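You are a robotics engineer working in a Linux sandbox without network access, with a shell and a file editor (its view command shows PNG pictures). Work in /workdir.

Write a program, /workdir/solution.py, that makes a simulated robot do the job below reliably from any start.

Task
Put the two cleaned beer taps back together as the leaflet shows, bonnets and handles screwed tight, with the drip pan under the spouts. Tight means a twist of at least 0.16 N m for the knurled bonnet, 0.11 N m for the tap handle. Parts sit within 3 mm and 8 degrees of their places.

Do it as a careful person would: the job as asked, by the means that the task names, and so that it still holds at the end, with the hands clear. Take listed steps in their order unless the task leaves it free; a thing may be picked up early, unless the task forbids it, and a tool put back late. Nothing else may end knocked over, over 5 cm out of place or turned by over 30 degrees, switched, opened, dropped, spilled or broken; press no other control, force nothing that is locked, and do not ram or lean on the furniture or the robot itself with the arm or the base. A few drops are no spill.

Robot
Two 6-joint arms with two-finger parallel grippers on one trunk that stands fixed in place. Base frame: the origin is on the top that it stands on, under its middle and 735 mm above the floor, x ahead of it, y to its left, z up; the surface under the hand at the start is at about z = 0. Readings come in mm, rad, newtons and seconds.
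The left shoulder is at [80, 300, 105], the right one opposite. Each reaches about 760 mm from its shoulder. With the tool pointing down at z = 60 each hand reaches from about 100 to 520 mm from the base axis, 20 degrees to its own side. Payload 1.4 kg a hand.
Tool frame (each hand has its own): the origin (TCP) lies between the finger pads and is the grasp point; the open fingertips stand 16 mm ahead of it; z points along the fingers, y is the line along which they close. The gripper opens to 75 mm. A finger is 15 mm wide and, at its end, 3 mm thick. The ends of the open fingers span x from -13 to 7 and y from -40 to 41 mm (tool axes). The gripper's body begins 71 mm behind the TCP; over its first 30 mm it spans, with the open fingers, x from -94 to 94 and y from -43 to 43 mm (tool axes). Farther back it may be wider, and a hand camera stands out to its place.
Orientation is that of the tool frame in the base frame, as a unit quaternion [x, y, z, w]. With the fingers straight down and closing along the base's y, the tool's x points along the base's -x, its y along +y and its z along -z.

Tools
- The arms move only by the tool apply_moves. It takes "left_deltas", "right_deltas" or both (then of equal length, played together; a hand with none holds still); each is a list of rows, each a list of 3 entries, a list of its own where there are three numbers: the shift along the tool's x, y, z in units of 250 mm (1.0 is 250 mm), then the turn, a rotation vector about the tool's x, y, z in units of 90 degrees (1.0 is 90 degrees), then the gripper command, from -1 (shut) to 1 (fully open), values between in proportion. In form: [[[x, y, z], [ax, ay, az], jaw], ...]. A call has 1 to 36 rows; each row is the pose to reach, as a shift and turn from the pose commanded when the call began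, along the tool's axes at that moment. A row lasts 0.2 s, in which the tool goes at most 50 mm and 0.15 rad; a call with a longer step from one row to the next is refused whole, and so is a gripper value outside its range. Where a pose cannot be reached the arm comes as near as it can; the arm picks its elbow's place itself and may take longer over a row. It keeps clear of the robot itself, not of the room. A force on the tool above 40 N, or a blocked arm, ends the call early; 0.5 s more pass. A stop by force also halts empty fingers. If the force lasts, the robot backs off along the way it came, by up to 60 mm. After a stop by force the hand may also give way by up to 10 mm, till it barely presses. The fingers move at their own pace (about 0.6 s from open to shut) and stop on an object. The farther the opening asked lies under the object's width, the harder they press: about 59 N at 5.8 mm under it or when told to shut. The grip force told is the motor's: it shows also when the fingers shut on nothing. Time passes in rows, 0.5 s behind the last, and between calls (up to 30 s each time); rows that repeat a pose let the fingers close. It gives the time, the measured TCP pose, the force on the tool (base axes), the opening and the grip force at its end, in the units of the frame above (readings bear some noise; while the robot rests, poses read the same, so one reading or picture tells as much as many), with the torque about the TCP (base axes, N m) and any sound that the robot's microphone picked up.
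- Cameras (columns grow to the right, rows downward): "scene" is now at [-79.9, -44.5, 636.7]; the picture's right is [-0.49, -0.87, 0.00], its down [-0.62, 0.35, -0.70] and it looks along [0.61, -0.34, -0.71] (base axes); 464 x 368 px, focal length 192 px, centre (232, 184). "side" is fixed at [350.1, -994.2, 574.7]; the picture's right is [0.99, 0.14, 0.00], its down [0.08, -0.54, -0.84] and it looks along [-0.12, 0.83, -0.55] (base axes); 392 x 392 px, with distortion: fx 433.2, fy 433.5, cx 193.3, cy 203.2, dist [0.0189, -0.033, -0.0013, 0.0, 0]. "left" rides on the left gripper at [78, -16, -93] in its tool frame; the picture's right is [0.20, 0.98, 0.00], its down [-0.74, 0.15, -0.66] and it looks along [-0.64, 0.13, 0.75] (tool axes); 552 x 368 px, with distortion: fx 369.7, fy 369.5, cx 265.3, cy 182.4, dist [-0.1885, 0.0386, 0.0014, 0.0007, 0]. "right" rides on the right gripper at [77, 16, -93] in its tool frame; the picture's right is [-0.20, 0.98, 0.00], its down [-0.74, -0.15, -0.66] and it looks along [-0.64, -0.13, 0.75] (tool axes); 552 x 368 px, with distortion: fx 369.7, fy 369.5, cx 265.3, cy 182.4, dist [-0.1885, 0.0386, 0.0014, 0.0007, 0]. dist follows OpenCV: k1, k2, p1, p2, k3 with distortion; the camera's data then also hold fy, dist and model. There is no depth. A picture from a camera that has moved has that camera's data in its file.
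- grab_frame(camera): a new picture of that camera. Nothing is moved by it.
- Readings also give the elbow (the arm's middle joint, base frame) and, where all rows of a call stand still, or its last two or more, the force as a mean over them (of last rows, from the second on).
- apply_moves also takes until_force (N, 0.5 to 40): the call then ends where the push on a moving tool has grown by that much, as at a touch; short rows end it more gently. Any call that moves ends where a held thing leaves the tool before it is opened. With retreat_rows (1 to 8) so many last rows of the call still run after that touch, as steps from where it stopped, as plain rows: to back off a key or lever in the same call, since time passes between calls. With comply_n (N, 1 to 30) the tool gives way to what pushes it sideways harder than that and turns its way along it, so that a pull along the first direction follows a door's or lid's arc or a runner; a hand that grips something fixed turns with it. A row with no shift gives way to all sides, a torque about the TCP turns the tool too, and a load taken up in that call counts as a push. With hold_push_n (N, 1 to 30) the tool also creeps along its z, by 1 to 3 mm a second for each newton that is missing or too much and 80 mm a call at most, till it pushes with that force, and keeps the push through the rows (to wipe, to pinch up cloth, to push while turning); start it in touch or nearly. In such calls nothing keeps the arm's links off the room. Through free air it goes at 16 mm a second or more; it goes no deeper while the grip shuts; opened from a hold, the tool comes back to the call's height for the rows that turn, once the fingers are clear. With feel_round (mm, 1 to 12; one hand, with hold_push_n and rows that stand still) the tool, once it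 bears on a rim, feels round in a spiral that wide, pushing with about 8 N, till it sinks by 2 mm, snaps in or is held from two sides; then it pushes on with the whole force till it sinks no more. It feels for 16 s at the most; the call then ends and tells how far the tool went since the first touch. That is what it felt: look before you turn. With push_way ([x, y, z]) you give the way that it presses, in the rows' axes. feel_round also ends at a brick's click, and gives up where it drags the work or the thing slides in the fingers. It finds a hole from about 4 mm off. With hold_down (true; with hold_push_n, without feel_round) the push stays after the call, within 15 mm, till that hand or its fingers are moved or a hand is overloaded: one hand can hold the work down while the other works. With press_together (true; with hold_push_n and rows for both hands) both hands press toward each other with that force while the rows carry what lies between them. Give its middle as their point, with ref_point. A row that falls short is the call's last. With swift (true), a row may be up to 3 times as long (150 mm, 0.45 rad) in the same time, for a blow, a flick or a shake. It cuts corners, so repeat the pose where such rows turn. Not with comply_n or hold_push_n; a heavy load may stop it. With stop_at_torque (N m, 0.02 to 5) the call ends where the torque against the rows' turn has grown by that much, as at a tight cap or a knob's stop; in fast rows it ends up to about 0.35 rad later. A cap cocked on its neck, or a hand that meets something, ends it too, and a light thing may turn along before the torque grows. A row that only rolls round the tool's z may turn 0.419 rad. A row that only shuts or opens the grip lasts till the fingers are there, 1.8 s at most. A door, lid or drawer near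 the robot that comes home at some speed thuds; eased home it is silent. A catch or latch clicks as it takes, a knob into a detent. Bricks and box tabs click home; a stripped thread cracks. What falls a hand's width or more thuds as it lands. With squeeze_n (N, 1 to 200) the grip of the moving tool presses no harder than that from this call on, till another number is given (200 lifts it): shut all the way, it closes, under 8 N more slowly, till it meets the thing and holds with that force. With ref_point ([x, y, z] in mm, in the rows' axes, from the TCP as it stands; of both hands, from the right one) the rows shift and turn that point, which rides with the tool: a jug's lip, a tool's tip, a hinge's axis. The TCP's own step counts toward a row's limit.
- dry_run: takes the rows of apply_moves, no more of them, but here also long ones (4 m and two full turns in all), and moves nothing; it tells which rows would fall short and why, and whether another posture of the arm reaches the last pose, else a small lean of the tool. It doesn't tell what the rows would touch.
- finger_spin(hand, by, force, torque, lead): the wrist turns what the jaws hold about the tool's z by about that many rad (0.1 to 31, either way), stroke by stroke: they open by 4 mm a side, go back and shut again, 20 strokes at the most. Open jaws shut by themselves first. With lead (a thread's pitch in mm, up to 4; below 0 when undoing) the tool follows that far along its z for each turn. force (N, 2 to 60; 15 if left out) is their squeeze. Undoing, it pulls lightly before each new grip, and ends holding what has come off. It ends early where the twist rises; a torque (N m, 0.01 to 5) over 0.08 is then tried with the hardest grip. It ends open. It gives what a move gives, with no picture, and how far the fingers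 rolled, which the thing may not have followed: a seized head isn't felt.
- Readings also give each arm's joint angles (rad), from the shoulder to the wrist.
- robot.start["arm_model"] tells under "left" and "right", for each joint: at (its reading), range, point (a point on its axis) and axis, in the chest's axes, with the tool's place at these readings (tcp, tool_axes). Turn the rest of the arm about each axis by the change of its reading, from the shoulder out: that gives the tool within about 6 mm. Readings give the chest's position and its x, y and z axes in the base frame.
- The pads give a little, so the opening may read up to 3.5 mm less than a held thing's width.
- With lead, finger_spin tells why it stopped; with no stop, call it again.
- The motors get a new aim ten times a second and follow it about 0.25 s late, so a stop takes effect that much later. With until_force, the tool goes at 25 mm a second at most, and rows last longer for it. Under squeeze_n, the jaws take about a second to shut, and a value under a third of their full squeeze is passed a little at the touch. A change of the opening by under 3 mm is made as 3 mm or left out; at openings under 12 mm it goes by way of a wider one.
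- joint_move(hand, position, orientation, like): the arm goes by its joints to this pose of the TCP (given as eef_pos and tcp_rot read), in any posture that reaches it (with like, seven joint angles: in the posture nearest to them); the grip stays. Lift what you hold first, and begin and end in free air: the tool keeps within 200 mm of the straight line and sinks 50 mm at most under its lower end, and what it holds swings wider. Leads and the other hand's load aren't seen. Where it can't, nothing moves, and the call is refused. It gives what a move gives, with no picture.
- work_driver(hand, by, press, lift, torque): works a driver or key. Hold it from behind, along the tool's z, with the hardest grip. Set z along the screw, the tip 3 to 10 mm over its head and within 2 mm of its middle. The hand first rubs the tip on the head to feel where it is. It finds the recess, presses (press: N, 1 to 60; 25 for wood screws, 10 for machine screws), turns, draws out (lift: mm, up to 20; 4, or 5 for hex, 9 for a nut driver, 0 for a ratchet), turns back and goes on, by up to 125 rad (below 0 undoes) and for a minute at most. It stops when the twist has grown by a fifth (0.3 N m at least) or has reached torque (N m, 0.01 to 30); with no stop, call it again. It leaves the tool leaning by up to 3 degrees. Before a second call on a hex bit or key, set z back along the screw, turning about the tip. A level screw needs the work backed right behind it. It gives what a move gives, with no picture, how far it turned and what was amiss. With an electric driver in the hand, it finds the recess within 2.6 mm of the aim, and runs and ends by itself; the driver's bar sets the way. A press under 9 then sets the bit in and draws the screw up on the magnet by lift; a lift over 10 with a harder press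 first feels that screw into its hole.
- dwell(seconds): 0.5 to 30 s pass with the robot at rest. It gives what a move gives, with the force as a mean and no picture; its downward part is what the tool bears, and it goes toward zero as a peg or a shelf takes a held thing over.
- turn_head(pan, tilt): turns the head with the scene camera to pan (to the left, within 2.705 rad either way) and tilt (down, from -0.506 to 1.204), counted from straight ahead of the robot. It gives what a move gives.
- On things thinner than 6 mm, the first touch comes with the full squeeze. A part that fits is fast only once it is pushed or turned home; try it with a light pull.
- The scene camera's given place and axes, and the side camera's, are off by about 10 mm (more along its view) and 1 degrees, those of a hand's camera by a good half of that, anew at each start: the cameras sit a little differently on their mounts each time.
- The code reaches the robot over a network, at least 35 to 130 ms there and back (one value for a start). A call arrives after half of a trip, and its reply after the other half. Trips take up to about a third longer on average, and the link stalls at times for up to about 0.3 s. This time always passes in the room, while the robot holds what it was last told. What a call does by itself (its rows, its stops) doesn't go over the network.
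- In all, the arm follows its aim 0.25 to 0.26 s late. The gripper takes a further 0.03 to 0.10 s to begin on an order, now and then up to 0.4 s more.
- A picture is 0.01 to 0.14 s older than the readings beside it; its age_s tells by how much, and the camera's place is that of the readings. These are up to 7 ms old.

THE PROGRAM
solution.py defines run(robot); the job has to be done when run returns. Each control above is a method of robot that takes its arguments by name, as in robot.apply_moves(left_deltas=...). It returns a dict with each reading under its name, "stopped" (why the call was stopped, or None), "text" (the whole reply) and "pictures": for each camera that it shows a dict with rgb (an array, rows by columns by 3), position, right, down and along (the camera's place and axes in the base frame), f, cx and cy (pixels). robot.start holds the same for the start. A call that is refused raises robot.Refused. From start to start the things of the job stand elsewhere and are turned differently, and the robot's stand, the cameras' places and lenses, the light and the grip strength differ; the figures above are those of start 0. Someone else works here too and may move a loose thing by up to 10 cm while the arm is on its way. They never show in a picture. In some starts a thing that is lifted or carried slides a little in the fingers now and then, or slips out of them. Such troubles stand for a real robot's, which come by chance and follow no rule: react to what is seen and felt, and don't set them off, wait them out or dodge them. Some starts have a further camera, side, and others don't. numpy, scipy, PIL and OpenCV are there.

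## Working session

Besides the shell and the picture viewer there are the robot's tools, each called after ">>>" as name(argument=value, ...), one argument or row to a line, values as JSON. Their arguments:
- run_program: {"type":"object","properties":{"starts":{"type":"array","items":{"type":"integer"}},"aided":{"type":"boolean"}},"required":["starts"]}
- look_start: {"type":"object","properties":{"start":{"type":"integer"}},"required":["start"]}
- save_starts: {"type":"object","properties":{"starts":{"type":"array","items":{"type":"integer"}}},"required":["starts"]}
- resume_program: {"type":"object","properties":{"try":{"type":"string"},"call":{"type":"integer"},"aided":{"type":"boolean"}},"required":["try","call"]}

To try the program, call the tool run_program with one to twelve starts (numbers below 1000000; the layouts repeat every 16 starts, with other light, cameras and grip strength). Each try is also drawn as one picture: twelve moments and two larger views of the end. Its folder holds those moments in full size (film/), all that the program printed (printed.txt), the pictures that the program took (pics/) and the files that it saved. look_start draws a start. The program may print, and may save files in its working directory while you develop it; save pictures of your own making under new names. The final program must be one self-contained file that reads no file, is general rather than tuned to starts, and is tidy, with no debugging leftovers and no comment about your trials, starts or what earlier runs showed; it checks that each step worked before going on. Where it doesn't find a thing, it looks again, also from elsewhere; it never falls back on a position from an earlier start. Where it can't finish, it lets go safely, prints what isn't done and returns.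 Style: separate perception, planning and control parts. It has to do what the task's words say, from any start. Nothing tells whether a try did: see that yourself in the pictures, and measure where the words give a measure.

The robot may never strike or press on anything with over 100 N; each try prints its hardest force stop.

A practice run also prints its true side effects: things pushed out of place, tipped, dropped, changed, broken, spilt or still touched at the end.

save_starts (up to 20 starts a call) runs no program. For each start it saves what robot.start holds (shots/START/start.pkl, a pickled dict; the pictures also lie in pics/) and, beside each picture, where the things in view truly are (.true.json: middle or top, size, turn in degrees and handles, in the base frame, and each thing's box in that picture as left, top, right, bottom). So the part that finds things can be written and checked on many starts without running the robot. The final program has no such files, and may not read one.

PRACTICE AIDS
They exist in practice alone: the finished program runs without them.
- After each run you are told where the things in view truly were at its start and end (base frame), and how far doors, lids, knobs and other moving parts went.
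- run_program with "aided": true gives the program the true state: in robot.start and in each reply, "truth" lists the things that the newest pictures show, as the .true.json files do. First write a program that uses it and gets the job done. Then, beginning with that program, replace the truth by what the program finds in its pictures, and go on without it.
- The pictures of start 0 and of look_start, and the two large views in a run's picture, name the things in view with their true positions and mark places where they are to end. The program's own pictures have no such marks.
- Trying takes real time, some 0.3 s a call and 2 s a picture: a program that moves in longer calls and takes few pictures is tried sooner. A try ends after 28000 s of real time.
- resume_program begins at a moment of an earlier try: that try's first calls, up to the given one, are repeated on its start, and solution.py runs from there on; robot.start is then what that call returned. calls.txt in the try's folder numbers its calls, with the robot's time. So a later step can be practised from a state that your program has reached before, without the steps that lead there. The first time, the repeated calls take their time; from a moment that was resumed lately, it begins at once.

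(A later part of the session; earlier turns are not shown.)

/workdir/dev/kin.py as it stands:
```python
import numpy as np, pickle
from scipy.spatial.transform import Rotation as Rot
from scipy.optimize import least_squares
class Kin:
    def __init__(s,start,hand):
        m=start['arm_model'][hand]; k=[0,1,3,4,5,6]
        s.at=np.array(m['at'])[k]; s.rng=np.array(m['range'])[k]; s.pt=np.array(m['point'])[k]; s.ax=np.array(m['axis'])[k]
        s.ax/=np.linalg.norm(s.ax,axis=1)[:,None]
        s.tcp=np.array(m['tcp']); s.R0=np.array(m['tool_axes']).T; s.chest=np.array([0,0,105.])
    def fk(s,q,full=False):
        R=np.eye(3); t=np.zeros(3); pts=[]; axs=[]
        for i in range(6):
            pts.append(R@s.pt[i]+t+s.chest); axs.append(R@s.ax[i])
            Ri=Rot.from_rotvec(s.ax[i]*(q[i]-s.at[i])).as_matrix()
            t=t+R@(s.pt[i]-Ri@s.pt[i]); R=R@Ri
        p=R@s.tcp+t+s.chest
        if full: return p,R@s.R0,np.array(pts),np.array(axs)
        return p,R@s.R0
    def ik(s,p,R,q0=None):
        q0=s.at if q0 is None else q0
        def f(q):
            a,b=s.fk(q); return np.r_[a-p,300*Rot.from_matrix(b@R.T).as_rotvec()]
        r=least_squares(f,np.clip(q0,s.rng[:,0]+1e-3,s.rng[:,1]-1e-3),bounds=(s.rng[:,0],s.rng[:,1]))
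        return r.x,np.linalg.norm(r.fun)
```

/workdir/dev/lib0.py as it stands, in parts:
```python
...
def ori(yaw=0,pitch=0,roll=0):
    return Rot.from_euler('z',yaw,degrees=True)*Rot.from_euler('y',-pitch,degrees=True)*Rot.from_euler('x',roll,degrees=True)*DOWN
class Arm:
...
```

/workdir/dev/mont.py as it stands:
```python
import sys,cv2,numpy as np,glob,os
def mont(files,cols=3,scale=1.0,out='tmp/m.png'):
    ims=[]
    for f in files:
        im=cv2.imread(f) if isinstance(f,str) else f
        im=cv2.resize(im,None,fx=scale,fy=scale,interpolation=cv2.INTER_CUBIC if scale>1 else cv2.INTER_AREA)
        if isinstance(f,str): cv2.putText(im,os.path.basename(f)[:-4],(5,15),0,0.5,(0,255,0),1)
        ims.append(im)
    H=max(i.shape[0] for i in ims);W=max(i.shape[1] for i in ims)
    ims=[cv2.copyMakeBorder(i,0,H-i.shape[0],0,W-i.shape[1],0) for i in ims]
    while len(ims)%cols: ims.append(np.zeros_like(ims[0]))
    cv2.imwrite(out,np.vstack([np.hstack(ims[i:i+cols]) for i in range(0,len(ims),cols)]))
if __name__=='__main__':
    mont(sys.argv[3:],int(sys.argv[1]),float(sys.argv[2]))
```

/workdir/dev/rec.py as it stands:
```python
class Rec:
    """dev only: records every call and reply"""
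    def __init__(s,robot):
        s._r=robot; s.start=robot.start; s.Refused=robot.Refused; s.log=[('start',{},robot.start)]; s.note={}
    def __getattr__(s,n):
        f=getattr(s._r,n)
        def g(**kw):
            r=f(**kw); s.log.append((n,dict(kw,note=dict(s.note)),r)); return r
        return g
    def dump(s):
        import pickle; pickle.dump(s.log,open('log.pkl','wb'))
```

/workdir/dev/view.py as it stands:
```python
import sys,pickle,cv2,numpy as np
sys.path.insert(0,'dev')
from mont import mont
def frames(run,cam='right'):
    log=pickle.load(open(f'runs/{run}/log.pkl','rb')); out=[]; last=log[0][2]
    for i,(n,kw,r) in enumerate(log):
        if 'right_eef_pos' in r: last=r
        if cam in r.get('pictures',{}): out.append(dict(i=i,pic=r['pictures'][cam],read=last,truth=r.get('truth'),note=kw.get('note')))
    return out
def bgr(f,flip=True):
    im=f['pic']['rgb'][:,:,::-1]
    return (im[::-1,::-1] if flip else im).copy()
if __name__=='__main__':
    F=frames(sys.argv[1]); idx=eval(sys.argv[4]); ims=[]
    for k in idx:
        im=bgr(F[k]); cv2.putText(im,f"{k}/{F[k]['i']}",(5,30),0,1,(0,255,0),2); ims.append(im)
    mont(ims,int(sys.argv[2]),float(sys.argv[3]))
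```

View /workdir/tmp/m.png

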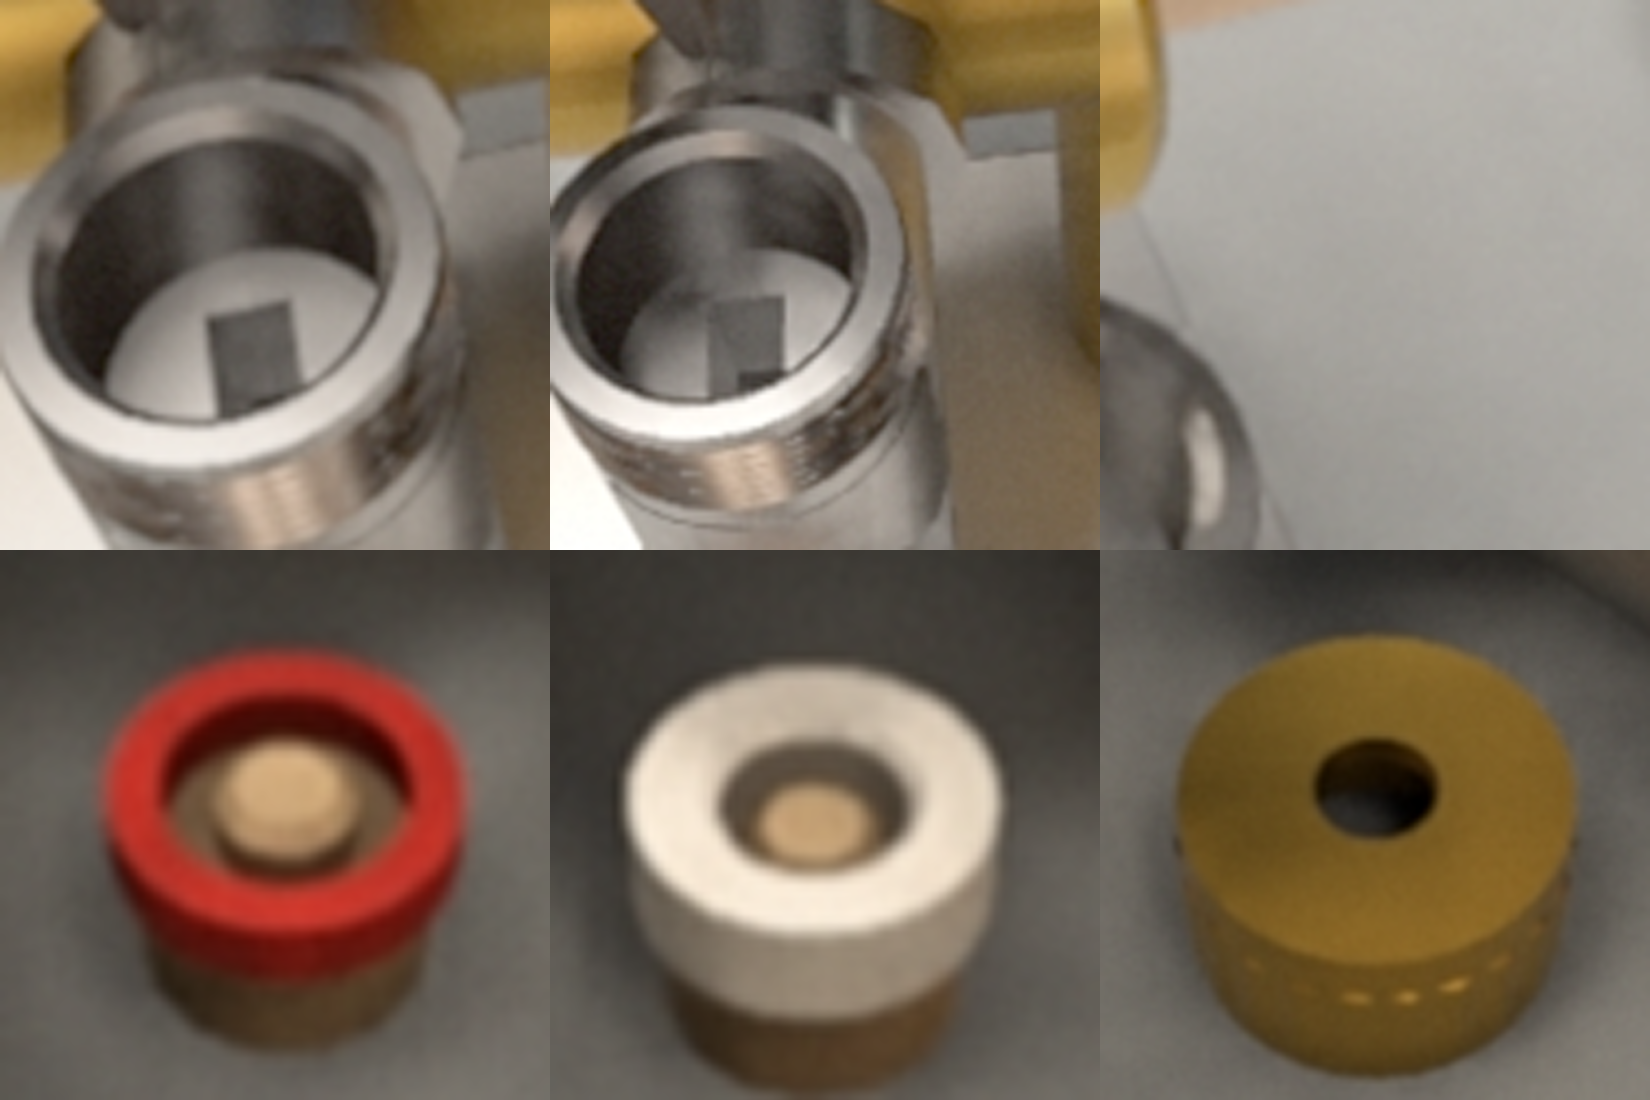

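```bash
cd /workdir; python3 - <<'EOF'
import sys; sys.path.insert(0,'dev')
from view import *
from scipy.spatial.transform import Rotation as Rot
np.set_printoptions(precision=3,suppress=True,linewidth=200)
for run in ('005_start1','005_start2','005_start4'):
    F=frames(run); f=F[4]; p=f['pic']
    print({k:v for k,v in p.items() if k!='rgb'})
    o=[]
    for f in F:
        p=f['pic']; R=Rot.from_quat(f['read']['right_tcp_rot']).inv()
        o.append(np.r_[R.apply(p['position']-f['read']['right_eef_pos']),R.apply(p['right']),R.apply(p['along'])])
    print(np.mean(o,0),np.std(o,0))
print(F[4]['truth'][:2])
ims=[]
for run in ('005_start1','005_start2','005_start4'):
  for k in (4,19,28):
    f=frames(run)[k]; p=f['pic']; im=bgr(f,False)
    R=np.array([p['right'],p['down'],p['along']]); Kc=np.array([[p['f'],0,p['cx']],[0,p['fy'],p['cy']],[0,0,1]])
    for t in f['truth']:
        X=np.array([*t['centre'][:2],t['foot_top_z'][1]]); c=R@(X-p['position'])
        if c[2]>0 and abs(c[0]/c[2])<1:
            u=cv2.projectPoints(c[None],np.zeros(3),np.zeros(3),Kc,p['dist'])[0].ravel(); cv2.circle(im,tuple(int(v) for v in u),3,(0,255,0),-1)
    ims.append(im[::-1,::-1].copy())
mont(ims,3,1)
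EOF
```

```text
{'position': array([ 243.6, -377.2,  250.4]), 'right': array([0.623, 0.783, 0.007]), 'down': array([ 0.586, -0.471,  0.659]), 'along': array([ 0.519, -0.407, -0.752]), 'f': 369.7, 'cx': 265.3, 'cy': 182.4, 'fy': 369.5, 'dist': array([-0.189,  0.039,  0.001,  0.001,  0.   ]), 'model': 'radial', 'age_s': 0.048}
[ 77.152  15.612 -93.418  -0.203   0.979   0.     -0.642  -0.133   0.755] [0.257 0.269 0.255 0.002 0.    0.001 0.001 0.002 0.001]
{'position': array([ 241.8, -375.3,  249.8]), 'right': array([0.614, 0.789, 0.006]), 'down': array([ 0.591, -0.464,  0.66 ]), 'along': array([ 0.524, -0.402, -0.751]), 'f': 369.7, 'cx': 265.3, 'cy': 182.4, 'fy': 369.5, 'dist': array([-0.189,  0.039,  0.001,  0.001,  0.   ]), 'model': 'radial', 'age_s': 0.016}
[ 77.116  15.622 -93.413  -0.202   0.979   0.     -0.643  -0.133   0.754] [0.343 0.355 0.302 0.002 0.001 0.001 0.001 0.002 0.001]
{'position': array([ 241.6, -375.1,  249.8]), 'right': array([0.618, 0.786, 0.01 ]), 'down': array([ 0.587, -0.47 ,  0.659]), 'along': array([ 0.523, -0.402, -0.752]), 'f': 369.7, 'cx': 265.3, 'cy': 182.4, 'fy': 369.5, 'dist': array([-0.189,  0.039,  0.001,  0.001,  0.   ]), 'model': 'radial', 'age_s': 0.13}
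[ 77.183  15.626 -93.429  -0.203   0.979   0.     -0.643  -0.134   0.754] [0.266 0.178 0.22  0.002 0.    0.001 0.001 0.002 0.001]
[{'name': 'tap seal', 'centre': [280.0, -100.0, 19.0], 'size': [18.0, 18.0, 4.0], 'yaw': -90.0, 'tilt': 0, 'foot_top_z': [17.0, 21.0]}, {'name': 'tap lever', 'centre': [355.0, -100.0, 42.0], 'size': [17.0, 17.0, 62.0], 'yaw': -90.0, 'tilt': 0, 'foot_top_z': [11.0, 73.0]}]
```

View /workdir/tmp/m.png

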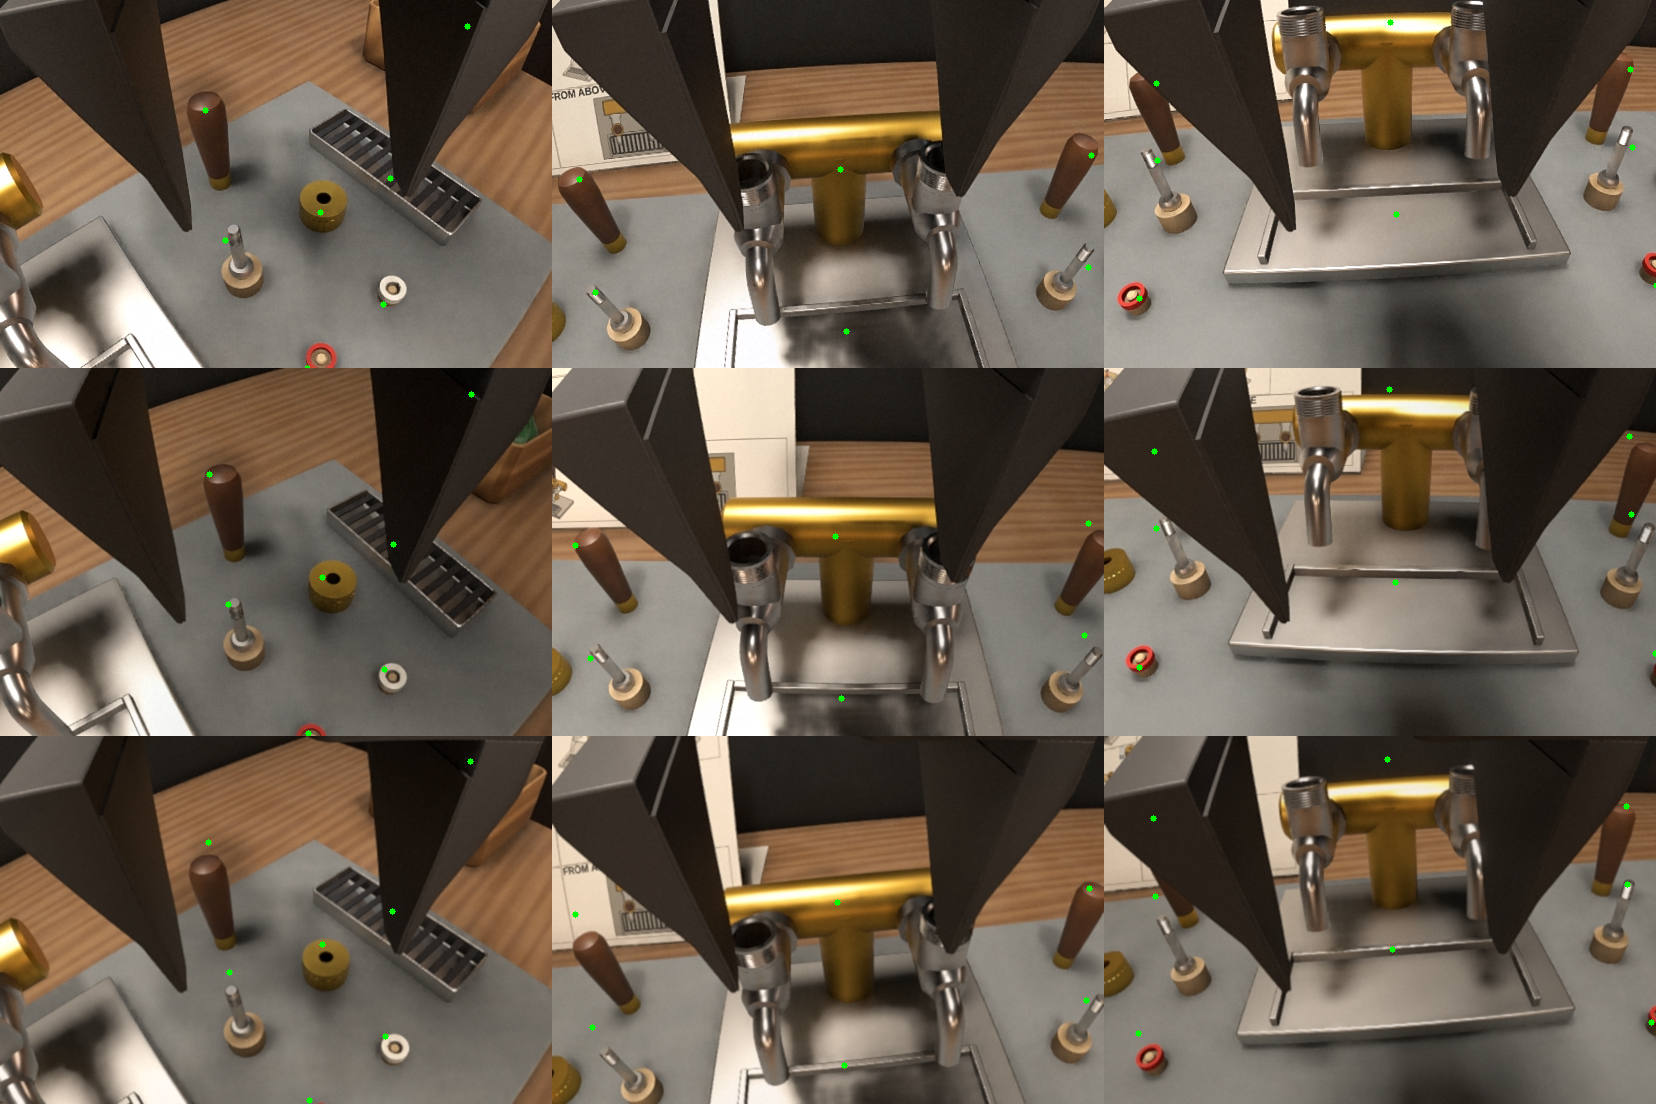

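```bash
cd /workdir; cat dev/lib0.py dev/kin.py dev/rec.py > solution.py; cat >> solution.py <<'EOF'
def run(robot):
    robot=Rec(robot); t0=time.time()
    try: main(robot)
    finally: robot.dump(); print('real',time.time()-t0)
def main(robot):
    A=Arm(robot,'right'); K=Kin(robot.start,'right'); L=Arm(robot,'left'); KL=Kin(robot.start,'left')
    def go(p,o,pic='right',A=A,K=K,**kw):
        q,e=K.ik(np.array(p,float),o.as_matrix())
        if e>0.5 or q[2]>2.35: print('skip',p,e,q); return
        robot.note=dict(p=np.array(p,float),R=o.as_matrix())
        A.go(p,o,step=30,**{'hold':1,**kw})
        if 'reach' in A.last['text'] or A.last['stopped']: print(p,A.last['text'][-600:])
        if pic: robot.grab_frame(camera=pic)
        return q
    go([200,-500,160],ori(-30,10),0)
    go([300,-330,230],ori(0,22),0)
    go([300,-100,200],ori(30,20),0)
    go([470,-30,230],ori(15,35),0)
    for j in (1,.7,.4,.1,-.2,-.5,-.8,-1): go([470,-30,230],ori(15,35),jaw=j,hold=4)
    go([300,-100,200],ori(30,20),0)
    go([270,-100,90],ori(30,0),0)
    for j in (-1,-.8,-.5,-.2,.1,.4,.7,1): go([270,-100,90],ori(30,0),jaw=j,hold=4)
    go([398,294,150],ori(0,10),0,L,KL)
    go([398,294,260],ori(0,35),0,L,KL)
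    go([330,130,240],ori(-50,30),0,L,KL)
    go([290,60,200],ori(-70,25),0,L,KL)
    go([280,20,150],ori(-80,25),0,L,KL)
    for yaw in (0,45,90,120):
        for j in (1,-1): go([290,-100,140],ori(yaw,0),'left',jaw=j,hold=4)
    go([290,-100,140],ori(0,0),'left',jaw=1,hold=4)
    go([290,-100,140],ori(-45,0),'left',jaw=1,hold=4)
    go([290,-100,140],ori(-70,0),'left',jaw=1,hold=4)
EOF
```

```text
(no output)
```

>>> run_program(
  starts=[1],
)

```text
start 1: the program ran to its end; ended at 72 s after 65 calls; force stops 0; side effects: none; picture: runs/006_start1/film.png
truly, at the start (base frame, mm): tap seal middle [280.0, -100.0, 19.0], turned -90.0 degrees; tap lever middle [355.0, -100.0, 42.0], turned -90.0 degrees; bearing ring middle [280.0, -35.0, 20.0], turned -90.0 degrees; tap seal middle [280.0, -420.0, 19.0], turned -90.0 degrees; tap lever middle [355.0, -420.0, 42.0], turned 0.0 degrees; bearing ring middle [280.0, -485.0, 20.0], turned -90.0 degrees; drip pan middle [350.0, -570.0, 18.0], turned 0.0 degrees; knurled bonnet middle [360.0, -20.0, 19.0], turned -90.0 degrees; tap handle middle [440.0, -60.0, 53.0], turned -90.0 degrees; knurled bonnet middle [360.0, -500.0, 19.0], turned -90.0 degrees; tap handle middle [440.0, -460.0, 53.0], turned -90.0 degrees; wash basket middle [355.0, 302.0, 50.0], turned 0.0 degrees; tap leaflet middle [648.0, 58.0, 133.0], turned -88.0 degrees; tap board middle [350.0, -260.0, 13.0], turned -90.0 degrees; tap stand middle [380.0, -260.0, 77.0], turned -90.0 degrees; small wooden bin middle [425.0, -790.0, 38.0], turned -90.0 degrees
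truly, at the end (base frame, mm): tap seal middle [280.0, -100.0, 19.0], turned -90.0 degrees; tap lever middle [355.0, -100.0, 42.0], turned -90.0 degrees; bearing ring middle [280.0, -35.0, 20.0], turned -90.0 degrees; tap seal middle [280.0, -420.0, 19.0], turned -90.0 degrees; tap lever middle [355.0, -420.0, 42.0], turned 0.0 degrees; bearing ring middle [280.0, -485.0, 20.0], turned -90.0 degrees; drip pan middle [350.0, -570.0, 18.0], turned 0.0 degrees; knurled bonnet middle [360.0, -20.0, 19.0], turned -90.0 degrees; tap handle middle [440.0, -60.0, 53.0], turned -90.0 degrees; knurled bonnet middle [360.0, -500.0, 19.0], turned -90.0 degrees; tap handle middle [440.0, -460.0, 53.0], turned -90.0 degrees; tap stand middle [380.0, -260.0, 77.0], turned -90.0 degrees; tap board middle [350.0, -260.0, 13.0], turned -90.0 degrees; wash basket middle [355.0, 302.0, 50.0], turned 0.0 degrees; tap leaflet middle [648.0, 58.0, 133.0], turned -88.0 degrees
897]
[290, -100, 140] 0.6]
right_tcp_rot: [-0.458, 0.889, -0.003, 0.003]
right_ft_force: [-1.7, -1.0, -0.3]
right_torque: [-0.05, -0.07, -0.05]
right_opening: 75.0
right_finger_force: 0.0
right_joint angles: [0.742, 0.286, 0.0, 1.435, 1.417, 1.58, -0.209]
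right_elbow: [129.8, -235.9, 358.1]
right hand out of reach, approached as far as the arm can: row 2 (row 2: the arm would meet the other arm; short by 0.0 mm and 0.052 rad)
right joints allow a turn about the tool's z of: [2.443, 0.0]
chest position: [-0.1, 0.1, 104.9]
chest axes: [[1.0, 0.0, 0.0], [0.0, 1.0, 0.0], [0.0, 0.0, 1.0]]
head pan, tilt: [-0.503, 0.897]
[290, -100, 140] 140.6]
right_tcp_rot: [-0.468, 0.884, -0.003, 0.003]
right_ft_force: [-1.4, -1.4, -1.2]
right_torque: [-0.03, -0.06, -0.05]
right_opening: 74.7
right_finger_force: 0.0
right_joint angles: [0.744, 0.286, 0.0, 1.435, 1.417, 1.58, -0.23]
right_elbow: [129.8, -235.9, 358.1]
right hand out of reach, approached as far as the arm can: row 1 (row 1: the arm would meet the other arm; short by 1.0 mm and 0.14 rad)
right joints allow a turn about the tool's z of: [2.443, 0.0]
chest position: [-0.1, 0.1, 104.9]
chest axes: [[1.0, 0.0, 0.0], [0.0, 1.0, 0.0], [0.0, 0.0, 1.0]]
head pan, tilt: [-0.503, 0.897]
[290, -100, 140] 6]
right_tcp_rot: [0.665, 0.747, -0.009, 0.002]
right_ft_force: [4.5, 4.0, 3.4]
right_torque: [-0.1, 0.06, 0.07]
right_opening: 75.0
right_finger_force: 0.0
right_joint angles: [0.581, 0.059, 0.0, 1.707, 1.391, 1.581, 2.039]
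right_elbow: [90.0, -280.0, 369.1]
right hand out of reach, approached as far as the arm can: row 4 (row 4: joint 6 at its end (1 is at the shoulder); short by 2.0 mm and 0.157 rad)
right joints allow a turn about the tool's z of: [0.0, -2.443]
chest position: [-0.1, 0.1, 104.9]
chest axes: [[1.0, 0.0, 0.0], [0.0, 1.0, 0.0], [0.0, 0.0, 1.0]]
head pan, tilt: [-0.503, 0.897]
[290, -100, 140] 4]
right_tcp_rot: [0.669, 0.743, -0.009, 0.002]
right_ft_force: [5.6, 2.3, 3.0]
right_torque: [-0.07, 0.0, 0.07]
right_opening: 75.0
right_finger_force: 0.1
right_joint angles: [0.579, 0.059, 0.0, 1.707, 1.391, 1.581, 2.046]
right_elbow: [90.0, -280.0, 369.1]
right hand out of reach, approached as far as the arm can: row 1 (row 1: joint 6 at its end (1 is at the shoulder); short by 0.0 mm and 0.105 rad)
right joints allow a turn about the tool's z of: [0.0, -2.443]
chest position: [-0.1, 0.1, 104.9]
chest axes: [[1.0, 0.0, 0.0], [0.0, 1.0, 0.0], [0.0, 0.0, 1.0]]
head pan, tilt: [-0.503, 0.897]
real 52.71577501296997
```

```bash
cd /workdir; python3 - <<'EOF'
import sys,glob; sys.path.insert(0,'dev')
from view import *
run=sorted(glob.glob('runs/006*'))[0][5:]
F=frames(run,'left')[1:]; G=frames(run)
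mont([bgr(f) for f in F[:11]]+[bgr(G[14])],3,1.1)
EOF
```

```text
(no output)
```

View /workdir/tmp/m.png

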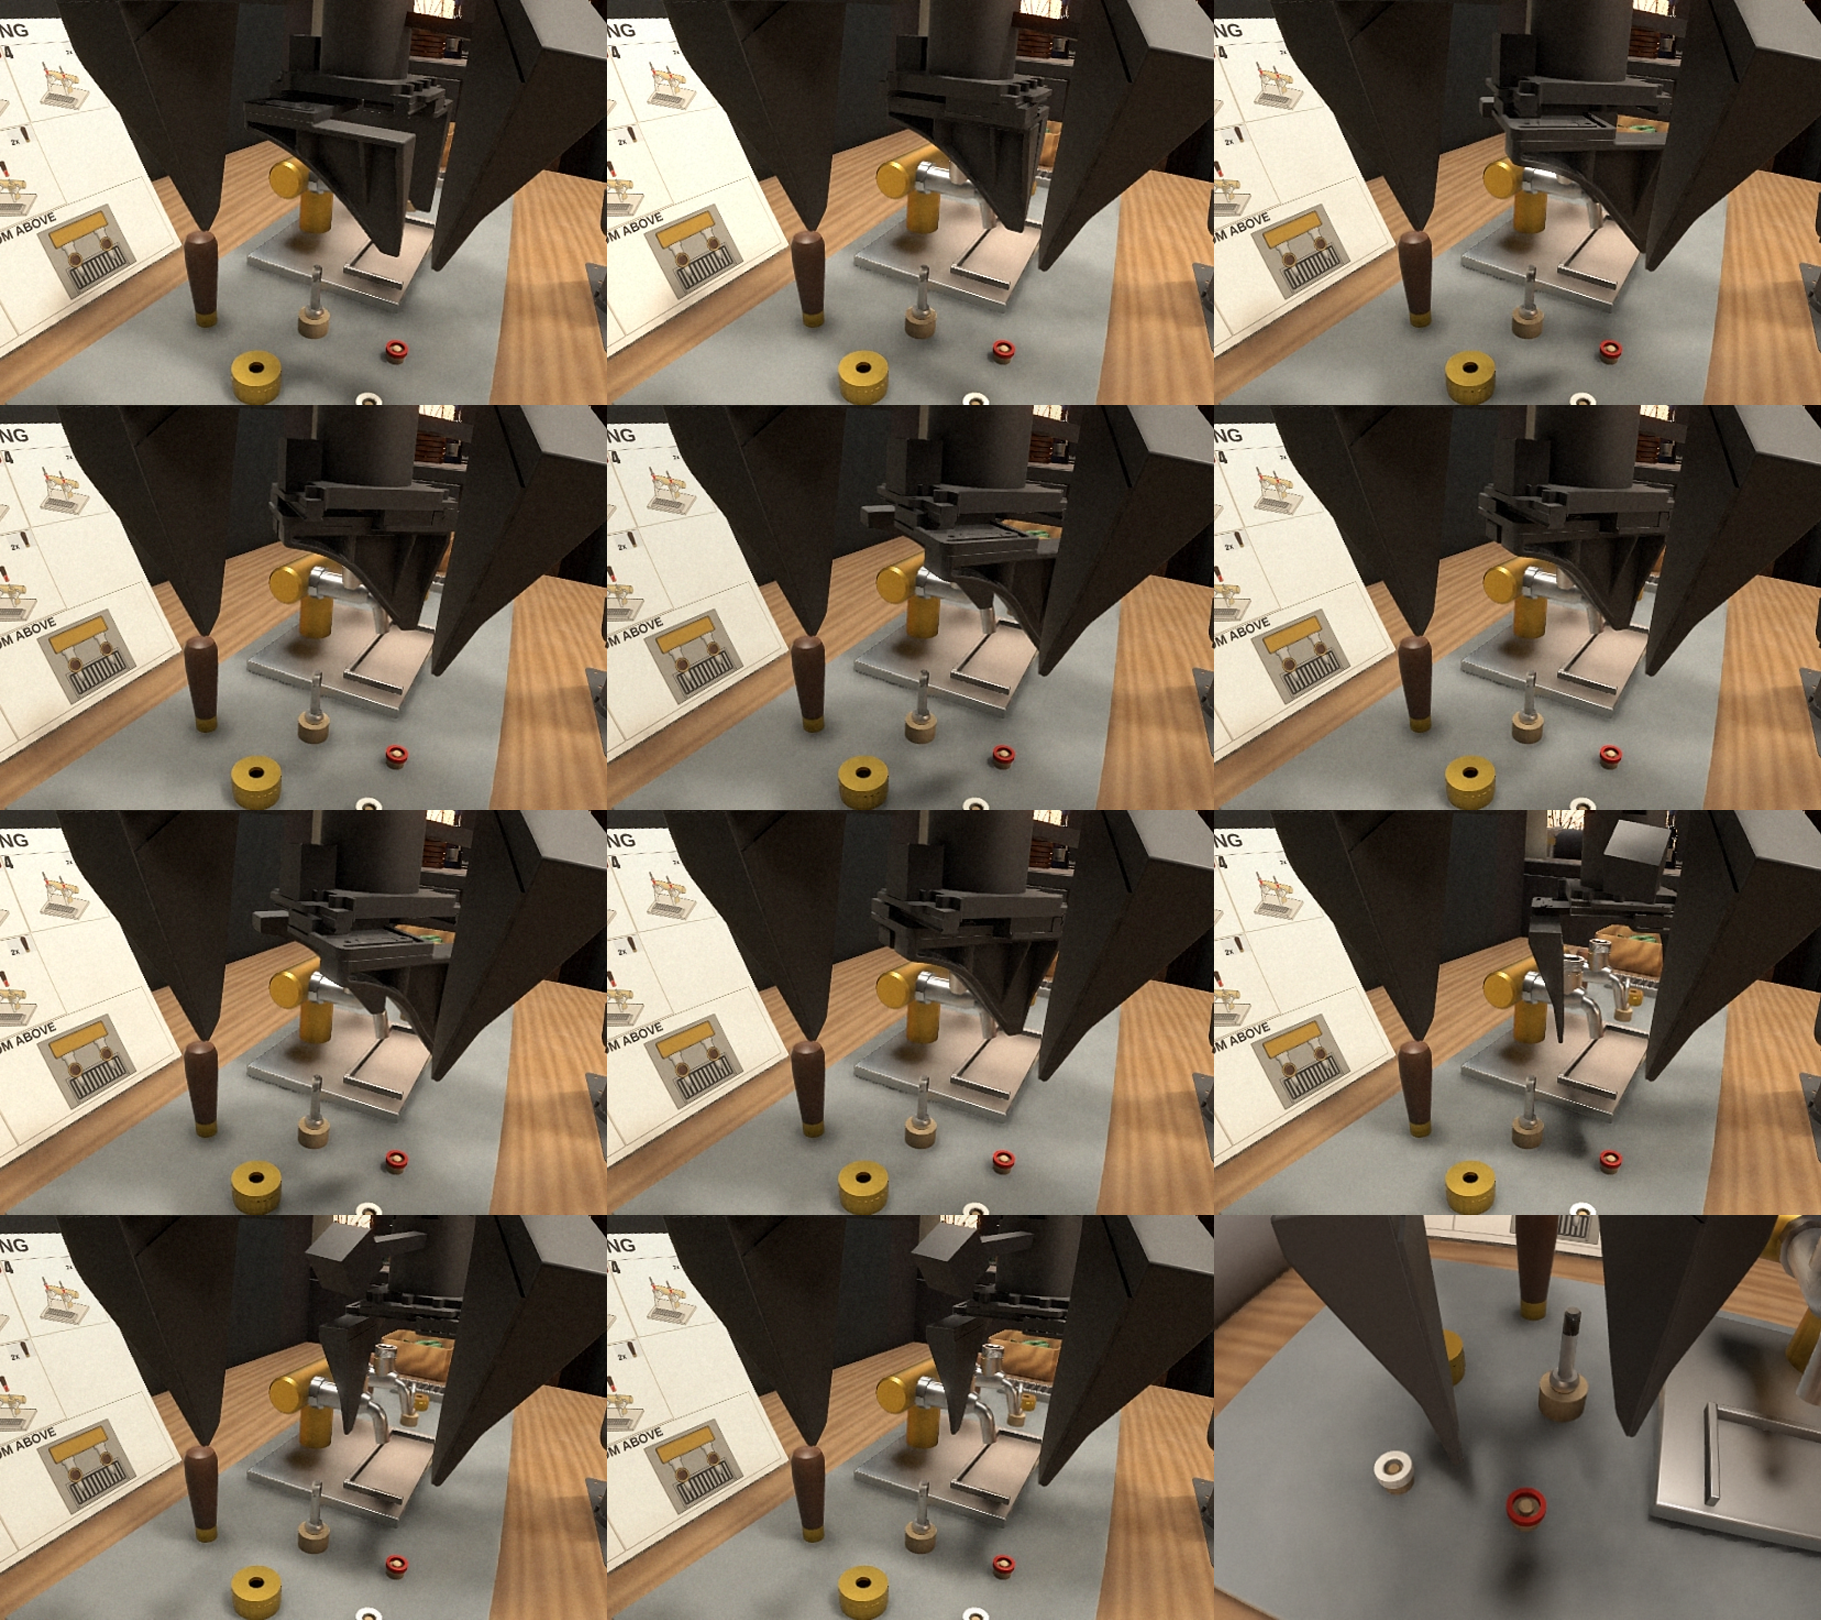

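```bash
cd /workdir; python3 - <<'EOF'
import sys,glob; sys.path.insert(0,'dev')
from view import *
G=frames('006_start1')
print([(k,f['read']['right_opening']) for k,f in enumerate(G)])
def grid(im,x0,y0,x1,y1,s,g=0.6):
    c=(255*(im[y0:y1,x0:x1]/255.)**g).astype(np.uint8); c=cv2.resize(c,None,fx=s,fy=s,interpolation=cv2.INTER_CUBIC)
    for x in range((x0+19)//20*20,x1,20): cv2.line(c,(int((x-x0+.5)*s),0),(int((x-x0+.5)*s),8),(0,255,0)); cv2.putText(c,str(x),(int((x-x0)*s)-10,20),0,.35,(0,255,0))
    for y in range((y0+19)//20*20,y1,20): cv2.line(c,(0,int((y-y0+.5)*s)),(8,int((y-y0+.5)*s)),(0,255,0)); cv2.putText(c,str(y),(9,int((y-y0)*s)+5),0,.35,(0,255,0))
    return c
mont([grid(bgr(G[k],False),0,100,552,368,1.7) for k in (1,4,6,8,9,11)],2,1)
EOF
```

```text
[(0, 75.0), (1, 75.0), (2, 63.9), (3, 53.0), (4, 40.9), (5, 30.1), (6, 18.9), (7, 8.1), (8, 0.0), (9, 0.0), (10, 8.1), (11, 18.9), (12, 30.1), (13, 40.9), (14, 52.1), (15, 63.9), (16, 75.0)]
```

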